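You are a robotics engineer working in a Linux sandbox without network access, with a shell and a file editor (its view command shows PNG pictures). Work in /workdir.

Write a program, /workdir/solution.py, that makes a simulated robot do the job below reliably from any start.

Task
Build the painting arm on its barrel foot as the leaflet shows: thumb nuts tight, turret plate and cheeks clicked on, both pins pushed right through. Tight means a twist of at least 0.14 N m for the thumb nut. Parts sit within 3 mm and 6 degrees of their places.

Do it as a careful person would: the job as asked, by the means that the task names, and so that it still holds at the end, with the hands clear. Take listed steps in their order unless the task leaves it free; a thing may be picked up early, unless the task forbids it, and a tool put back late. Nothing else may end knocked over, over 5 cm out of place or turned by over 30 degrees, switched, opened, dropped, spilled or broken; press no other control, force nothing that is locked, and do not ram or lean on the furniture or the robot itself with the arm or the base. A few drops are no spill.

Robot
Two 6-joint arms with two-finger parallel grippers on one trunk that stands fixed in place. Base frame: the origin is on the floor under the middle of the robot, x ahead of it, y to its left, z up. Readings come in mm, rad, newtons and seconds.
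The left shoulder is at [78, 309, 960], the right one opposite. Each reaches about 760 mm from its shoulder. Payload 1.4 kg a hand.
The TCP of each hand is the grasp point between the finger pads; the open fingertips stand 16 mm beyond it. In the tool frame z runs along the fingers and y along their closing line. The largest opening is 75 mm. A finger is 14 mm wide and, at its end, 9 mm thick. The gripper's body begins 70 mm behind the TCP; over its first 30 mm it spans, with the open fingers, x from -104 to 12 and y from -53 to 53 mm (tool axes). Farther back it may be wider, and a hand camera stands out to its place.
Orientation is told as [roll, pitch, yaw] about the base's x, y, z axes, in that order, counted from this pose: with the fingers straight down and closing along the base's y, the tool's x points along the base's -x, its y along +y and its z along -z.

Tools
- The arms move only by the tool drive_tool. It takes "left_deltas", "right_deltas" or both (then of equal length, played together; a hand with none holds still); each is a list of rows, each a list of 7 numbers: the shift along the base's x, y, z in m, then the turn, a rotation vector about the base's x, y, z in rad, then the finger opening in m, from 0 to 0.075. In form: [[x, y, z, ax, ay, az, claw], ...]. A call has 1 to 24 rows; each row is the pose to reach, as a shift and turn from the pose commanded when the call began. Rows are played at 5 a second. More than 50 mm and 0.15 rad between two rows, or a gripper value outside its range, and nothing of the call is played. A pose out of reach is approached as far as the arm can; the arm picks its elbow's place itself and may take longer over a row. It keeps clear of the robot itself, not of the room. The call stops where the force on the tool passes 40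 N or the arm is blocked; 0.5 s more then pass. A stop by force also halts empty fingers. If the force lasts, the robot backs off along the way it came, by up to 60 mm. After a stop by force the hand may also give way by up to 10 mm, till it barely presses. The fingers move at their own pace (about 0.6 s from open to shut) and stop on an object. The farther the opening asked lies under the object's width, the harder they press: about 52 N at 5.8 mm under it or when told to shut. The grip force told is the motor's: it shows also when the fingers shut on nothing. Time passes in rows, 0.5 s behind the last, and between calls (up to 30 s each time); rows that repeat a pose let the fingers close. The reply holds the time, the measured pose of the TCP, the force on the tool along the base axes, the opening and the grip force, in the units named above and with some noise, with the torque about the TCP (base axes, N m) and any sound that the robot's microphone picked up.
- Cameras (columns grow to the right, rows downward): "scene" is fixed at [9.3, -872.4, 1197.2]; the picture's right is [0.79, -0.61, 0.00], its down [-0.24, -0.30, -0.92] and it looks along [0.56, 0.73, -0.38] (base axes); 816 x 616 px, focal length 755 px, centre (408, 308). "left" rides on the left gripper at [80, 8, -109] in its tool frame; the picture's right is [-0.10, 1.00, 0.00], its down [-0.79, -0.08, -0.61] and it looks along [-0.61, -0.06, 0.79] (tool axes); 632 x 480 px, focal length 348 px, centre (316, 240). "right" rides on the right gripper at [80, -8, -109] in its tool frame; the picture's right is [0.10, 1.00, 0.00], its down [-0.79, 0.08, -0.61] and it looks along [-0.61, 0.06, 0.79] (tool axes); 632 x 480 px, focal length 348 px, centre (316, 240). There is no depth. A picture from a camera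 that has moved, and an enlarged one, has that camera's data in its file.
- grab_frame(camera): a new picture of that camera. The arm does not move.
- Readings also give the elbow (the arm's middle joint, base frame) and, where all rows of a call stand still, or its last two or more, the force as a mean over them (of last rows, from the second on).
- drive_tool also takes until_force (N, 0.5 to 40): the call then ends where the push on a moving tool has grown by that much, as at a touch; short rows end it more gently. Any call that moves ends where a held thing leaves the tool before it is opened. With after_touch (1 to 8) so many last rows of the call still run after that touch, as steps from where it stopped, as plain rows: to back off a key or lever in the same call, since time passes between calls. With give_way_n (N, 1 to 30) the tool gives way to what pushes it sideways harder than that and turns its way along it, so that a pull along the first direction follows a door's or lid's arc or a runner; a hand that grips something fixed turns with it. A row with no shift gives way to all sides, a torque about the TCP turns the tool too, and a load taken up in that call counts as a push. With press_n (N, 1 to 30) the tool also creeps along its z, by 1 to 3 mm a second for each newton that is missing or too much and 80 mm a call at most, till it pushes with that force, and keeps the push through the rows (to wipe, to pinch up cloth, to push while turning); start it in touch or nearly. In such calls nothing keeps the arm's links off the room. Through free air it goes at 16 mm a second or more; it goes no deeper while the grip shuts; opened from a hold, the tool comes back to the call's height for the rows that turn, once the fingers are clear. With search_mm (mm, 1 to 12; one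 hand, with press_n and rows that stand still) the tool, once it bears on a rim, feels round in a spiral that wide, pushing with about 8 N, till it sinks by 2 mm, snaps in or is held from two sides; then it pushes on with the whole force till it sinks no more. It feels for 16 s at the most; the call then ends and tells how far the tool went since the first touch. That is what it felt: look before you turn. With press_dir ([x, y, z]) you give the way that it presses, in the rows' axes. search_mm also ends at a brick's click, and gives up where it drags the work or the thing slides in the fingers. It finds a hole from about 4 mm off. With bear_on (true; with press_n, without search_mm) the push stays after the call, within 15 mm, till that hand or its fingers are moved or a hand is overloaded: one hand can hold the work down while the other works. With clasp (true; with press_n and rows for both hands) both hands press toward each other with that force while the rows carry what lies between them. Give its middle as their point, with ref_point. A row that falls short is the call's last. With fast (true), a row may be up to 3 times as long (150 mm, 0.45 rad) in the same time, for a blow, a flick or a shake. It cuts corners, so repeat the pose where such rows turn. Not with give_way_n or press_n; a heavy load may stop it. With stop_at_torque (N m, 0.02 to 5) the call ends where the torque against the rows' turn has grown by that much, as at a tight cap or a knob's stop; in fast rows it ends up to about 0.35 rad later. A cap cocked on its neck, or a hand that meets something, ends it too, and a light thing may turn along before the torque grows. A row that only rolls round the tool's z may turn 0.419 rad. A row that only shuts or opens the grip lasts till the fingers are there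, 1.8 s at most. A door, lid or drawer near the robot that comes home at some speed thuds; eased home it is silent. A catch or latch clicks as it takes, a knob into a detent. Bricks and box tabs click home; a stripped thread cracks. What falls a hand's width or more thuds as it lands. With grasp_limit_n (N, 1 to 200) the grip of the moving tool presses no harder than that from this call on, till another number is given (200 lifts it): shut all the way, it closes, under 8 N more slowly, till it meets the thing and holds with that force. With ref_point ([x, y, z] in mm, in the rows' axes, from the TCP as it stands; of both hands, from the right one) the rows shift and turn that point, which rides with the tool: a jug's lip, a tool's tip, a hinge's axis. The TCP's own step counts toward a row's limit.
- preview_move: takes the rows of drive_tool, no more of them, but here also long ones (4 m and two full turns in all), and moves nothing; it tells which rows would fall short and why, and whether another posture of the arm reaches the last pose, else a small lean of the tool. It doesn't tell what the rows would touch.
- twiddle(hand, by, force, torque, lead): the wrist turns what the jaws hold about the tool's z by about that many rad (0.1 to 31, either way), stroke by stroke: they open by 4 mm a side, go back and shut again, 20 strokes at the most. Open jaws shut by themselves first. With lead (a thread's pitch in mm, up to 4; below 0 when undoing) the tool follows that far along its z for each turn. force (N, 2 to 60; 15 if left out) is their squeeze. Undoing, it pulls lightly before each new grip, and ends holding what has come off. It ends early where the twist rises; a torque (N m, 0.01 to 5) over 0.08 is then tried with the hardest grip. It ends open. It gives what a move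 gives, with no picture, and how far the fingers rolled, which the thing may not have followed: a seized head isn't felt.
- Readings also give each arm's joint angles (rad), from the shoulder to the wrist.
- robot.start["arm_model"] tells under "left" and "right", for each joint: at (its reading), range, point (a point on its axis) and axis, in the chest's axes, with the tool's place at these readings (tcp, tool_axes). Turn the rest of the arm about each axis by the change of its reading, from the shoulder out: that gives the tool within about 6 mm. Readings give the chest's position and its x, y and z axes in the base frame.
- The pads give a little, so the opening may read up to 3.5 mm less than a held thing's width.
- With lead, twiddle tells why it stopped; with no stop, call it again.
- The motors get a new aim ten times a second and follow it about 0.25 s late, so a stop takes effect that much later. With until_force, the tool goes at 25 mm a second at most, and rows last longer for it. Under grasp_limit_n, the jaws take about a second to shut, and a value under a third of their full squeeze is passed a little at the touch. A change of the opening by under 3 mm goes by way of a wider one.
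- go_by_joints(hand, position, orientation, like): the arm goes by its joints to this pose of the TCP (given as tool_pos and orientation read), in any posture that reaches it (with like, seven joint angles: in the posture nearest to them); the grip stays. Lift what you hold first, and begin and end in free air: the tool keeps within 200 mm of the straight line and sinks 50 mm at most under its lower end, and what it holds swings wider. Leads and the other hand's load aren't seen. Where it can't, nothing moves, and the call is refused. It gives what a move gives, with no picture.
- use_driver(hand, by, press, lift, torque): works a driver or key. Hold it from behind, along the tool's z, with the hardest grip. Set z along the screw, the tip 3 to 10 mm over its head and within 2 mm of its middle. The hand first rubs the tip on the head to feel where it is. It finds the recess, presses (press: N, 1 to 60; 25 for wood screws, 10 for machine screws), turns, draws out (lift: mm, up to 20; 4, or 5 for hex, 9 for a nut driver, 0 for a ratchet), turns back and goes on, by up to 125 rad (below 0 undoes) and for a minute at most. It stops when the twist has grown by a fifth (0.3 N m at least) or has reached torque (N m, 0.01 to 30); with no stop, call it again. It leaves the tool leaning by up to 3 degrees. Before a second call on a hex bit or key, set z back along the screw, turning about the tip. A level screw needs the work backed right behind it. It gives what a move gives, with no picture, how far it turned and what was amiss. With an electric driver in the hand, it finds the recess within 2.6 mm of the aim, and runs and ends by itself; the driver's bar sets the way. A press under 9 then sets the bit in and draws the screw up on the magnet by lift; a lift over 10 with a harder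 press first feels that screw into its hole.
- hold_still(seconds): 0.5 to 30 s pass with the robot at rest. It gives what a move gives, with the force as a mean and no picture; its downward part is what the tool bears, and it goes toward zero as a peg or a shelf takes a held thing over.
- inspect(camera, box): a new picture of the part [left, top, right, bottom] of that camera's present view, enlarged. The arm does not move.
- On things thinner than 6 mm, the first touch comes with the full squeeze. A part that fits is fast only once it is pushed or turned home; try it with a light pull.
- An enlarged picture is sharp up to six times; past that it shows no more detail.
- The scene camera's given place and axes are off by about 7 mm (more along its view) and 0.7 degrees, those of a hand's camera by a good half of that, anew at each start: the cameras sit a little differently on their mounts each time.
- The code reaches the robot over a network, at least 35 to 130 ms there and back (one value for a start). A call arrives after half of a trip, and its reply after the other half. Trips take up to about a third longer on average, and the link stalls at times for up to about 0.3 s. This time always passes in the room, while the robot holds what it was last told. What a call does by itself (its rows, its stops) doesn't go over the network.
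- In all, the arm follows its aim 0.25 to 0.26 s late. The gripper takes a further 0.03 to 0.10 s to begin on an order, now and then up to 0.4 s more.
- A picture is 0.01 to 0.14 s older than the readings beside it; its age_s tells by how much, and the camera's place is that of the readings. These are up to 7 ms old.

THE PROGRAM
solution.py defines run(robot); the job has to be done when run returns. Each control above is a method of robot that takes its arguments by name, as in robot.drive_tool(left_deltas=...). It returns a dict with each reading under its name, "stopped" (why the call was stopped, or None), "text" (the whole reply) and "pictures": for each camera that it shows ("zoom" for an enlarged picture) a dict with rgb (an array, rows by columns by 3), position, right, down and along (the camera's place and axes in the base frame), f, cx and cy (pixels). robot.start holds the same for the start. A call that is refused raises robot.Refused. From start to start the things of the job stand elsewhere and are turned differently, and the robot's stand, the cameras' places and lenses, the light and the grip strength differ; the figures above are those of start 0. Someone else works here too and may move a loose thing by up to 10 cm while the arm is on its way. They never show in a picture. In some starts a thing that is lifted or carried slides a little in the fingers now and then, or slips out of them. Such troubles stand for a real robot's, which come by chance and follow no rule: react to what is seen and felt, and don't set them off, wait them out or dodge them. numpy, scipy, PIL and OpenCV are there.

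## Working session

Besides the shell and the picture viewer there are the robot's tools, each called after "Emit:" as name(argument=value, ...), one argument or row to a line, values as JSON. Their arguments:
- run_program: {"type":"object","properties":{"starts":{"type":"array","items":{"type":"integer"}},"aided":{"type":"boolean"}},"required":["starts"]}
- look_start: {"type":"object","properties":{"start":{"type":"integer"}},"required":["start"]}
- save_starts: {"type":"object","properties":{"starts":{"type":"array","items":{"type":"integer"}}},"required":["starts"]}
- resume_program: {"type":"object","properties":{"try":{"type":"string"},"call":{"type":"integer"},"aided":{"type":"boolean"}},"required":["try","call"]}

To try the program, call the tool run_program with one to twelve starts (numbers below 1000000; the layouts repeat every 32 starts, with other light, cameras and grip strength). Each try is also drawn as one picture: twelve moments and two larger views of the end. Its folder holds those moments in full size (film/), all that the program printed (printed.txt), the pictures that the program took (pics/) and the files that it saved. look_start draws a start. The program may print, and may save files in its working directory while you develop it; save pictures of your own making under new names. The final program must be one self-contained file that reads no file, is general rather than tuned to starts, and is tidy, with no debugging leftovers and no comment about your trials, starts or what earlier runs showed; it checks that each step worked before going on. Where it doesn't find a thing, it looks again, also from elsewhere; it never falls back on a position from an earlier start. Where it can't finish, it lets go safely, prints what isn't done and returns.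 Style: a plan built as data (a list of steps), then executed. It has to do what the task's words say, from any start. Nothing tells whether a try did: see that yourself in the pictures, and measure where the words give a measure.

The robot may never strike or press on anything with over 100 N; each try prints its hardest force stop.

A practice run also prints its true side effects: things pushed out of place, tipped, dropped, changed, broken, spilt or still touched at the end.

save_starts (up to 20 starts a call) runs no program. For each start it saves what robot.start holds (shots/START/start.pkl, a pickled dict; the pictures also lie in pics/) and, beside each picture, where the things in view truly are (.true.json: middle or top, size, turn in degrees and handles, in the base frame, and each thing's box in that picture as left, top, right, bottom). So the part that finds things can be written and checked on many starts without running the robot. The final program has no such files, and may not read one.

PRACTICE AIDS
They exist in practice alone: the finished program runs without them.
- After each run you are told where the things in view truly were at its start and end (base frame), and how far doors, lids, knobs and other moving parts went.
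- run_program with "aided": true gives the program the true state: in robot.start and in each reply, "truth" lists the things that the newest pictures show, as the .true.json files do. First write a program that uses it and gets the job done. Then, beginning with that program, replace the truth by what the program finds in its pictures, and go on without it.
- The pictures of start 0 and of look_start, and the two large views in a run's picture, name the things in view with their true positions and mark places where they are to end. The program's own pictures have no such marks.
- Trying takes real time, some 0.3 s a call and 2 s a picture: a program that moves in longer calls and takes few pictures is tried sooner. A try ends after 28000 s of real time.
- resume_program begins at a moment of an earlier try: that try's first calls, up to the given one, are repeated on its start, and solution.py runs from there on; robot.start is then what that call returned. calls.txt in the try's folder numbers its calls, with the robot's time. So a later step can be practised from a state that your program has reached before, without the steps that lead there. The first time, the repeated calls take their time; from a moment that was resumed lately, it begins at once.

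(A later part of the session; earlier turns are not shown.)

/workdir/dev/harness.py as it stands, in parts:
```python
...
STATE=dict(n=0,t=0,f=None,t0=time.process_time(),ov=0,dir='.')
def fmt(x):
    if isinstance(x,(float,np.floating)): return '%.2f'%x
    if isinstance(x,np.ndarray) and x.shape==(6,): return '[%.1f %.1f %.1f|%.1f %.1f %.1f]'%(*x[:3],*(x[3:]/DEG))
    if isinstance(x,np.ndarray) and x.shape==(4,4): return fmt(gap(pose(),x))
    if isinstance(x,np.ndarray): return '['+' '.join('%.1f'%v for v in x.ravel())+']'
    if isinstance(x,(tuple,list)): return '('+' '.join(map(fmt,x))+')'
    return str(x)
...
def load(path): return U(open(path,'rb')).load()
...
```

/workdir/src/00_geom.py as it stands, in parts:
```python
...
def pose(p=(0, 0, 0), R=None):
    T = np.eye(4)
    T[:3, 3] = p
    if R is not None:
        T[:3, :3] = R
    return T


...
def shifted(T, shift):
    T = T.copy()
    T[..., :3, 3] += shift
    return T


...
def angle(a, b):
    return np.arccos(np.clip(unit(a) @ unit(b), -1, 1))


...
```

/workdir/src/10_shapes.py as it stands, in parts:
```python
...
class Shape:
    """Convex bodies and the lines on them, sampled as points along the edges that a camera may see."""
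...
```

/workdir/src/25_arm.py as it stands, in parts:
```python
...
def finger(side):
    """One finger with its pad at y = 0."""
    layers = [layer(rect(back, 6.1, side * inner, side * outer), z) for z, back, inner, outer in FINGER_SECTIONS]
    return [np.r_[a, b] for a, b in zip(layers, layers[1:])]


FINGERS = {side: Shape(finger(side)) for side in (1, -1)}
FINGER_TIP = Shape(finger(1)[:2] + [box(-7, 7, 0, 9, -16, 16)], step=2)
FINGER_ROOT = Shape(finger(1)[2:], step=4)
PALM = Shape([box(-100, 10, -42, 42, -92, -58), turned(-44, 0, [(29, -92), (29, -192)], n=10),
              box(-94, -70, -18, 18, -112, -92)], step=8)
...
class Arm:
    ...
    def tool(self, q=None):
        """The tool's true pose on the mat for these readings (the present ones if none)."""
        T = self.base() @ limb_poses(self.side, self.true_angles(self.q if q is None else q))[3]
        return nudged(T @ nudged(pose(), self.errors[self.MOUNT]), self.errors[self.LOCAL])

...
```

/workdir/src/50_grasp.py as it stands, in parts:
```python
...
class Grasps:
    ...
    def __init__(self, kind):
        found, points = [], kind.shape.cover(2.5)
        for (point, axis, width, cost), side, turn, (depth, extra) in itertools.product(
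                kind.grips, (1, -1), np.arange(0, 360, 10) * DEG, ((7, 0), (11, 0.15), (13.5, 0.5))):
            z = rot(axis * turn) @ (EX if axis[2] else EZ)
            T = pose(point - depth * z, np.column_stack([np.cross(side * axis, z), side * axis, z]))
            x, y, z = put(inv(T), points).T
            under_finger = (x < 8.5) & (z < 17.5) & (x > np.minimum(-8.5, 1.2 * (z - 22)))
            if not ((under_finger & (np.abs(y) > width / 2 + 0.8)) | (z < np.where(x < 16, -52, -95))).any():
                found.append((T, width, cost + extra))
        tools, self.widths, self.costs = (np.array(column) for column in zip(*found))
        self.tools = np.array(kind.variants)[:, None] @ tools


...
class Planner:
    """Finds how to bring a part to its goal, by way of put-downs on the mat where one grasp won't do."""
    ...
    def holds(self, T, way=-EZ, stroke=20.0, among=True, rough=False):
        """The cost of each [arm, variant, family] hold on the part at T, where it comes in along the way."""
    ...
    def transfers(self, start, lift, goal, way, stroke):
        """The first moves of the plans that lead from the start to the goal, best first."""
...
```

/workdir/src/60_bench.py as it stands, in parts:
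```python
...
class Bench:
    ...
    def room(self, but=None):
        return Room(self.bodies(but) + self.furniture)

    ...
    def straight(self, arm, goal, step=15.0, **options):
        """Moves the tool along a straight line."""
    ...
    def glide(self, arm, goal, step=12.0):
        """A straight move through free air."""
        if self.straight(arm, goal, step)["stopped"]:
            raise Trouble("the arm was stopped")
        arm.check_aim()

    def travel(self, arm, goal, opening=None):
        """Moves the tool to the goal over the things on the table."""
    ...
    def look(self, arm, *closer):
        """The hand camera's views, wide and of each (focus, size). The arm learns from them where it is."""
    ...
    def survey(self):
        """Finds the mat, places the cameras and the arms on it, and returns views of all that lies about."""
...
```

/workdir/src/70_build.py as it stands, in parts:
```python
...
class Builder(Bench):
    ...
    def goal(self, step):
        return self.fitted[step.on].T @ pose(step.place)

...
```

Emit:
run_program(
  starts=[0],
)

```text
start 0: the program ran to its end; ended at 171 s after 136 calls; force stops 0; side effects: none; picture: runs/014_start0/film.png
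truly, at the start (base frame, mm): base servo middle [427.0, 241.0, 770.0], turned 77.0 degrees; battery middle [584.0, 188.0, 776.0], turned -156.0 degrees; spacer middle [397.0, -137.0, 758.0], turned 137.0 degrees; spacer middle [430.0, 109.0, 758.0], turned 130.0 degrees; bridge plate middle [525.0, 20.0, 762.0], turned -90.0 degrees; bearing ring middle [530.0, 100.0, 763.0], turned -90.0 degrees; upper link middle [640.0, -425.0, 809.0], turned -90.0 degrees; forearm middle [497.0, -511.0, 748.0], turned -162.0 degrees; shoulder pin middle [446.0, -235.0, 767.0], turned -90.0 degrees; elbow pin middle [440.0, -295.0, 767.0], turned -90.0 degrees; wrist block middle [735.0, -59.0, 751.0], turned 162.0 degrees; wrist servo middle [528.0, -402.0, 767.0], turned 132.0 degrees; pink wrist brush middle [480.0, -415.0, 799.0], turned -90.0 degrees; thumb nut middle [462.0, 160.0, 758.0], turned 57.0 degrees; thumb nut middle [504.0, 210.0, 758.0], turned -131.0 degrees; turret plate middle [630.0, 82.0, 765.0], turned -90.0 degrees
truly, at the end (base frame, mm): base servo middle [427.0, 241.0, 770.0], turned 77.0 degrees; battery middle [584.0, 188.0, 776.0], turned -156.0 degrees; spacer middle [397.0, -137.0, 758.0], turned 137.0 degrees; bridge plate middle [525.0, 20.0, 762.0], turned -90.0 degrees; bearing ring middle [530.0, 100.0, 763.0], turned -90.0 degrees; upper link middle [640.0, -425.0, 809.0], turned -90.0 degrees; forearm middle [497.0, -511.0, 748.0], turned -162.0 degrees; shoulder pin middle [446.0, -235.0, 767.0], turned -90.0 degrees; elbow pin middle [440.0, -295.0, 767.0], turned -90.0 degrees; wrist block middle [735.0, -59.0, 751.0], turned 162.0 degrees; wrist servo middle [528.0, -402.0, 767.0], turned 132.0 degrees; pink wrist brush middle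 [480.0, -415.0, 799.0], turned -90.0 degrees; turret plate middle [630.0, 82.0, 765.0], turned -90.0 degrees; shoulder cheek middle [555.0, 175.0, 780.0], turned -90.0 degrees; shoulder cheek middle [630.0, 175.0, 780.0], turned -90.0 degrees; arm kit board middle [530.0, -125.0, 781.0], turned -90.0 degrees
```

```bash
cd /workdir; grep PROBE runs/014_start0/log.txt | cut -c1-170
```

```text
69 PROBE back True edge in tool [-10.8 -0.4 5.2] width 19.60 edge 2.97 0.58 F [0.9 0.9 1.0] [-222.8 -129.6 -6.7|-0.2 -179.7 0.4]
75 PROBE back True edge in tool [-14.3 1.0 5.1] width 19.60 edge 3.14 0.58 F [1.1 0.1 1.2] [-226.2 -131.1 -6.9|-0.4 180.0 -0.1]
79 PROBE back True edge in tool [-19.2 0.6 5.1] width 19.60 edge 3.20 0.59 F [0.4 0.1 0.9] [-231.0 -130.5 -7.0|0.1 179.7 0.1]
83 PROBE back True edge in tool [-24.5 0.0 5.2] width 19.60 edge 3.39 0.57 F [0.5 0.3 2.5] [-236.1 -130.1 -6.8|0.1 -179.8 -0.2]
87 PROBE back True edge in tool [-29.9 -0.5 5.2] width 19.60 edge 3.54 0.53 F [0.3 -1.1 1.4] [-241.4 -129.4 -6.8|0.3 180.0 -0.0]
91 PROBE back True edge in tool [-32.0 0.3 -12.8] width 19.60 edge -1.66 0.63 F [1.7 0.7 1.3] [-248.6 -130.5 -24.8|0.4 -180.0 0.1]
97 PROBE back True edge in tool [-40.1 -0.5 -13.0] width 19.60 edge -3.90 0.58 F [1.3 0.3 1.2] [-259.0 -129.5 -25.0|0.0 179.9 0.0]
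105 PROBE outer True edge in tool [0.1 -13.2 17.1] width 19.60 edge 0.27 0.69 F [0.8 1.0 0.9] [-227.9 -129.9 5.1|-127.1 127.4 0.2]
111 PROBE outer True edge in tool [0.1 -14.8 17.0] width 19.60 edge 0.27 0.71 F [0.8 0.8 1.1] [-229.7 -129.8 5.0|127.4 -127.0 0.9]
117 PROBE outer True edge in tool [-0.2 -16.1 17.1] width 19.60 edge 0.21 0.73 F [0.9 1.0 0.3] [-230.9 -130.2 5.1|-127.1 127.4 0.0]
123 PROBE outer True edge in tool [-0.6 -19.0 4.9] width 19.60 edge 0.26 0.49 F [0.1 0.1 0.2] [-233.8 -130.6 -7.1|-127.3 127.1 -0.1]
129 PROBE outer True edge in tool [-1.0 -23.4 -10.1] width 19.60 edge 0.22 0.52 F [1.1 0.9 0.9] [-238.2 -131.1 -22.0|127.2 -126.9 0.1]
135 PROBE outer True edge in tool [1.2 -25.8 -9.9] width 19.60 edge 0.21 0.54 F [0.4 1.6 2.4] [-240.6 -128.7 -21.9|-127.0 127.5 -0.1]
```

```bash
cd /workdir; cat > dev/s_finger.py <<'E'
V=b.survey();arm=b.arms[0];b.furniture=b.furniture[1:]
y0=-130;E=-214.75
def probe(R,tag,opening,far):
    b.travel(arm,pose((E-20,y0,60),R),opening);b.look(arm);o=[];last=10 if tag!='outer' else 20
    for z in (12,7,2,-3,-8,-11.5,-15,-20,-25,-30,-35,-40,-45,-50,-55,-60,-66):
        b.glide(arm,pose((E-last-far,y0,arm.tool()[2,3]),R));T=pose((E-last-far,y0,-12+z),R);b.glide(arm,T)
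        r=b.straight(arm,shifted(T,(far+4)*EX),4,until_force=5);P=arm.tool();last=E-P[0,3]
        o.append('%.0f:%.1f%s'%(P[2,3]+12,last,'' if r['stopped'] else '?'))
    log('PROBE',tag,' '.join(o));b.glide(arm,shifted(arm.tool(),-10*EX));b.glide(arm,pose((arm.tool()[0,3],y0,60),R))
probe(DOWN,'back',20,36)
probe(rz(np.pi/4)@DOWN,'diag',20,32)
probe(rz(np.pi/2)@DOWN,'outer',20,30)
E

```

```text
(no output)
```

Emit:
run_program(
  starts=[0],
)

```text
start 0: the program ran to its end; ended at 362 s after 244 calls; force stops 0; side effects: none; picture: runs/015_start0/film.png
truly, at the start (base frame, mm): base servo middle [427.0, 241.0, 770.0], turned 77.0 degrees; battery middle [584.0, 188.0, 776.0], turned -156.0 degrees; spacer middle [397.0, -137.0, 758.0], turned 137.0 degrees; spacer middle [430.0, 109.0, 758.0], turned 130.0 degrees; bridge plate middle [525.0, 20.0, 762.0], turned -90.0 degrees; bearing ring middle [530.0, 100.0, 763.0], turned -90.0 degrees; upper link middle [640.0, -425.0, 809.0], turned -90.0 degrees; forearm middle [497.0, -511.0, 748.0], turned -162.0 degrees; shoulder pin middle [446.0, -235.0, 767.0], turned -90.0 degrees; elbow pin middle [440.0, -295.0, 767.0], turned -90.0 degrees; wrist block middle [735.0, -59.0, 751.0], turned 162.0 degrees; wrist servo middle [528.0, -402.0, 767.0], turned 132.0 degrees; pink wrist brush middle [480.0, -415.0, 799.0], turned -90.0 degrees; thumb nut middle [462.0, 160.0, 758.0], turned 57.0 degrees; thumb nut middle [504.0, 210.0, 758.0], turned -131.0 degrees; turret plate middle [630.0, 82.0, 765.0], turned -90.0 degrees
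truly, at the end (base frame, mm): battery middle [584.0, 188.0, 776.0], turned -156.0 degrees; spacer middle [397.0, -137.0, 758.0], turned 137.0 degrees; bridge plate middle [525.0, 20.0, 762.0], turned -90.0 degrees; bearing ring middle [530.0, 100.0, 763.0], turned -90.0 degrees; upper link middle [640.0, -425.0, 809.0], turned -90.0 degrees; forearm middle [497.0, -511.0, 748.0], turned -162.0 degrees; shoulder pin middle [446.0, -235.0, 767.0], turned -90.0 degrees; elbow pin middle [440.0, -295.0, 767.0], turned -90.0 degrees; wrist block middle [735.0, -59.0, 751.0], turned 162.0 degrees; wrist servo middle [528.0, -402.0, 767.0], turned 132.0 degrees; pink wrist brush middle [480.0, -415.0, 799.0], turned -90.0 degrees; thumb nut middle [504.0, 210.0, 758.0], turned -131.0 degrees; turret plate middle [630.0, 82.0, 765.0], turned -90.0 degrees; shoulder cheek middle [555.0, 175.0, 780.0], turned -90.0 degrees; shoulder cheek middle [630.0, 175.0, 780.0], turned -90.0 degrees; arm kit board middle [530.0, -125.0, 781.0], turned -90.0 degrees
```

```bash
cd /workdir; grep 'PROBE\|Trouble' runs/015_start0/log.txt | cut -c1-270
```

```text
128 PROBE back 13:6.6? 7:7.1? 1:33.9 -2:31.6? -7:32.5? -11:31.1? -15:52.6 -16:52.5 -19:53.1 -22:53.2 -26:52.8 -29:53.1 -33:51.5 -34:67.1 -35:66.9 -34:66.8 -35:65.8
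184 PROBE diag 12:16.4? 8:16.3? 3:37.3 -3:36.5? -7:36.5? -10:36.3? -15:57.9 -20:55.8? -24:55.1? -29:55.4? -35:80.4 -36:80.6 -39:81.1 -42:79.9 -46:80.3 -48:91.2 -49:93.9
242 PROBE outer 12:18.6? 7:17.7? 2:19.3? -2:18.8? -8:19.0? -12:26.9 -15:27.1? -20:27.1? -24:27.6? -30:27.2? -35:34.3 -39:33.2? -45:32.9? -51:37.2 -54:34.7? -60:36.2 -66:50.5
```

```bash
cd /workdir; python - <<'E'
p='src/25_arm.py';s=open(p).read()
s=s.replace('''FINGER_TIP = Shape(finger(1)[:2] + [box(-7, 7, 0, 9, -16, 16)], step=2)
FINGER_ROOT = Shape(finger(1)[2:], step=4)
''','''FINGER_STEPS = [(16.3, -7, 8.5), (5.2, -32, 9.7), (-10, -32, 17.5), (-12.7, -53, 17.5), (-33, -81, 23.5), (-47, -96, 26)]
FINGER_BULK = [box(back, 7, 0, outer, z - 24, z) for z, back, outer in FINGER_STEPS]
FINGER_TIP, FINGER_ROOT = Shape(FINGER_BULK[:2], step=2), Shape(FINGER_BULK[2:], step=4)
''')
s=s.replace("box(-100, 10, -42, 42, -92, -58)","box(-102, 11, -51, 51, -94, -62)")
open(p,'w').write(s)
p='src/50_grasp.py';s=open(p).read()
s=s.replace("under_finger = (x < 8.5) & (z < 17.5) & (x > np.minimum(-8.5, 1.2 * (z - 22)))","under_finger = (x < 8.5) & np.any([(z < end + 1.5) & (x > back - 1.5) for end, back, _ in FINGER_STEPS], 0)")
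open(p,'w').write(s)
E
cat > dev/t_plan.py <<'E'
from harness import *
STATE['dir']='view'
for s in map(int,sys.argv[1:]):
    b=load(f'dev/found_{s}.pkl');print('start',s,-b.furniture[0][1][:2,3].round())
    for st in PLAN:
        t0=time.time();goal=b.goal(st);o='';loose=[p for p in b.parts if p.kind is st.kind and p not in b.fitted.values()];part=min(loose,key=lambda p:norm(p.T[:3,3]-(st.home or 0)))
        P=Planner(b.room(part),b.arms,st.kind);T=part.T
        for hop in range(4):
            op=P.transfers(T,st.lift,shifted(goal,-st.way*st.slack),st.way,st.stroke)
            if not op: o+=' NONE picks %s places %s'%tuple(np.isfinite(x).sum((1,2)) for x in(P.holds(T,stroke=st.lift),P.holds(shifted(goal,-st.way*st.slack),st.way,st.stroke)))+fmt(T);break
            m=op[0];a=T@m.relabel@m.grasp;c=(goal if m.rest is None else m.rest)@m.grasp
            o+=' | %s c%.1f w%.0f tilt %.0f>%.0f az %.0f'%(m.arm.hand[0],m.cost,m.width,angle(a[:3,2],-EZ)/DEG,angle(c[:3,2],-EZ)/DEG,np.arctan2(c[1,0],c[0,0])/DEG)
            if m.rest is None: break
            T=m.rest;o+=' @%d,%d'%tuple(T[:2,3])
        if os.environ.get('ALL') or 'NONE' in o or '@' in o or m.cost>3: print('  %-14s %.0fs'%(st.name,time.time()-t0),o,flush=True)
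        part.T=goal;b.fitted[st.name]=part
E
(python dev/t_plan.py 0 1 2 3 5 6 > /tmp/a.txt 2>&1 & python dev/t_plan.py 9 11 12 13 15 > /tmp/b.txt 2>&1; wait); cat /tmp/a.txt /tmp/b.txt | cut -c1-160
```

```text
start 0 [ 550. -105.]
  battery        6s  | l c5.4 w26 tilt 20>20 az 120 @-127,24 | r c0.9 w26 tilt 10>10 az 90
  base servo     7s  | l c5.8 w20 tilt 0>0 az 150 @-144,158 | r c1.7 w20 tilt 10>10 az 90
  turret plate   1s  | l c3.4 w72 tilt 40>40 az 135
  shoulder pin   1s  NONE picks [94  0] places [ 56 108][-130.0 -130.0 15.0|0.0 0.0 0.0]
  forearm        2s  | r c9.5 w22 tilt 33>60 az 60 @-131,-253 | r c2.0 w8 tilt 30>60 az 90
  wrist block    5s  NONE picks [0 0] places [38  8][174.5 46.5 -12.1|0.1 0.2 -107.4]
  wrist servo    3s  | r c6.1 w12 tilt 0>0 az -90 @-4,-293 | r c2.3 w12 tilt 30>30 az 180
start 1 [456.  48.]
  shoulder pin   1s  NONE picks [58 42] places [82 48][-130.0 -130.0 15.0|0.0 0.0 0.0]
  forearm        1s  NONE picks [0 0] places [106 162][166.8 -119.6 1.3|87.4 58.1 -89.8]
  elbow pin      1s  | r c7.8 w14 tilt 0>8 az -172 @-16,-158 | r c3.5 w14 tilt 42>50 az -180
  wrist block    0s  | l c3.0 w56 tilt 40>40 az 180
  wrist servo    3s  | r c5.8 w12 tilt 1>0 az -150 @-14,-203 | r c2.2 w12 tilt 30>30 az 180
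start 2 [463. -54.]
  base servo     5s  | r c5.0 w20 tilt 0>0 az -90 @-12,-193 | r c1.3 w20 tilt 10>10 az -90
  shoulder pin   1s  NONE picks [58  0] places [48 76][-130.0 -130.0 15.0|0.0 0.0 0.0]
  forearm        1s  NONE picks [31  0] places [132 190][147.0 -8.8 11.7|11.9 6.4 126.5]
  elbow pin      1s  | r c7.7 w14 tilt 0>8 az -172 @-16,-203 | r c3.5 w14 tilt 42>50 az 180
  wrist block    5s  | r c6.2 w32 tilt 30>40 az 180 @-13,-203 | r c1.4 w32 tilt 10>10 az 90
  wrist servo    3s  | r c6.2 w12 tilt 10>10 az -90 @-4,-293 | r c2.1 w12 tilt 20>20 az 180
start 3 [559.  44.]
  battery        2s  NONE picks [0 0] places [26 40][130.0 1.3 -3.7|59.2 82.9 84.1]
  near thumb nut 0s  | l c3.7 w20 tilt 21>70 az 150
  upper link     5s  | r c7.0 w24 tilt 30>30 az 180 @-125,-16 | l c1.5 w24 tilt 40>40 az 180
  shoulder pin   1s  NONE picks [84 54] places [116  60][-130.0 -130.0 15.0|0.0 0.0 0.0]
  forearm        1s  NONE picks [0 0] places [102 186][155.1 -240.8 5.7|69.3 72.8 -78.1]
  wrist block    4s  NONE picks [0 0] places [85 30][149.1 -366.9 -4.7|-12.4 24.3 51.7]
  wrist servo    3s  | r c7.5 w12 tilt 0>0 az 120 @-125,-15 | l c3.5 w12 tilt 40>40 az 180
start 5 [ 456. -104.]
  shoulder pin   1s  NONE picks [58  0] places [48 96][-130.0 -130.0 15.0|0.0 0.0 0.0]
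  forearm        1s  | r c7.4 w29 tilt 40>40 az -90 @-6,-293 | r c1.8 w8 tilt 60>30 az 90
  elbow pin      1s  | r c7.7 w14 tilt 0>8 az -172 @-16,-203 | r c3.5 w14 tilt 42>50 az 180
  wrist block    4s  NONE picks [0 0] places [266  21][139.5 57.6 -5.6|34.1 -4.2 163.1]
  wrist servo    3s  | r c6.1 w12 tilt 10>10 az 150 @-123,159 | r c2.5 w12 tilt 10>10 az 180
start 6 [564.  -4.]
  base servo     0s  | l c3.0 w20 tilt 50>50 az 90
  far spacer     0s  | r c3.1 w15 tilt 40>40 az -165
  near spacer    1s  NONE picks [0 0] places [60 48][132.5 323.3 -11.9|0.4 -0.1 -2.0]
  shoulder pin   1s  NONE picks [84 36] places [94 86][-130.0 -130.0 15.0|0.0 0.0 0.0]
  forearm        1s  NONE picks [0 0] places [124 279][147.2 -164.3 0.4|119.4 18.4 -121.4]
  wrist servo    3s  | r c6.4 w12 tilt 1>0 az -90 @-125,-16 | r c2.6 w12 tilt 40>40 az 180
start 9 [406.  -6.]
  battery        4s  | l c4.5 w17 tilt 1>0 az 120 @-125,-16 | r c0.8 w17 tilt 0>0 az 180
  shoulder pin   1s  NONE picks [34 30] places [20 18][-130.0 -130.0 15.0|0.0 0.0 0.0]
  elbow pin      1s  | r c8.2 w14 tilt 10>18 az -142 @-16,-204 | r c3.6 w14 tilt 22>30 az -180
  wrist servo    4s  | r c5.9 w12 tilt 0>0 az -90 @-4,-293 | r c2.1 w12 tilt 20>20 az 180
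start 11 [ 413. -102.]
  shoulder pin   2s  | r c9.0 w14 tilt 0>5 az -115 @-127,152 | l c4.6 w14 tilt 25>52 az 22
  elbow pin      1s  | r c7.7 w14 tilt 0>8 az -172 @-16,-203 | r c3.5 w14 tilt 32>40 az 180
  wrist block    6s  | r c6.3 w32 tilt 40>40 az 180 @-13,-203 | r c1.1 w32 tilt 10>10 az 90
  wrist servo    4s  | r c7.6 w12 tilt 30>30 az -90 @-4,-293 | r c1.8 w12 tilt 10>10 az 180
start 12 [560. -53.]
  battery        0s  | l c3.0 w17 tilt 50>50 az 180
  base servo     3s  NONE picks [0 0] places [3 2][138.8 153.2 -11.9|-0.0 -0.1 -7.7]
  far spacer     0s  | r c3.0 w15 tilt 30>30 az -150
  turret plate   0s  | l c3.3 w72 tilt 30>30 az 135
  shoulder pin   1s  NONE picks [84  0] places [80 88][-130.0 -130.0 15.0|0.0 0.0 0.0]
  forearm        1s  | r c7.6 w8 tilt 20>70 az 180 @-15,-142 | r c1.9 w8 tilt 30>60 az 90
  wrist block    5s  | r c5.9 w32 tilt 0>0 az 120 @-125,-16 | r c2.1 w56 tilt 30>30 az 180
  wrist servo    3s  NONE picks [2 0] places [1 0][-193.5 -205.8 -6.2|63.9 -76.1 -77.1]
start 13 [453.  -4.]
  shoulder pin   1s  NONE picks [56 70] places [68 48][-130.0 -130.0 15.0|0.0 0.0 0.0]
  forearm        1s  NONE picks [36  0] places [103 124][150.4 -242.9 11.8|9.4 6.8 114.9]
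  elbow pin      1s  | r c7.8 w14 tilt 0>8 az -172 @-16,-203 | r c3.5 w14 tilt 42>50 az 180
  wrist block    5s  NONE picks [0 0] places [238  63][125.1 -26.7 -1.7|-14.6 16.0 -83.6]
  wrist servo    4s  NONE picks [0 0] places [3 2][44.4 -337.8 0.3|0.7 -0.9 -81.3]
start 15 [460.  44.]
  shoulder pin   1s  NONE picks [58 36] places [76 48][-130.0 -130.0 15.0|0.0 0.0 0.0]
  elbow pin      1s  | r c7.8 w14 tilt 0>8 az -172 @-16,-203 | r c3.5 w14 tilt 42>50 az 180
  wrist block    5s  NONE picks [0 0] places [164  75][136.3 97.5 -5.7|-35.4 -2.1 -169.3]
  wrist servo    3s  | l c6.0 w12 tilt 1>0 az 180 @-110,249 | l c2.2 w12 tilt 30>30 az 180
```

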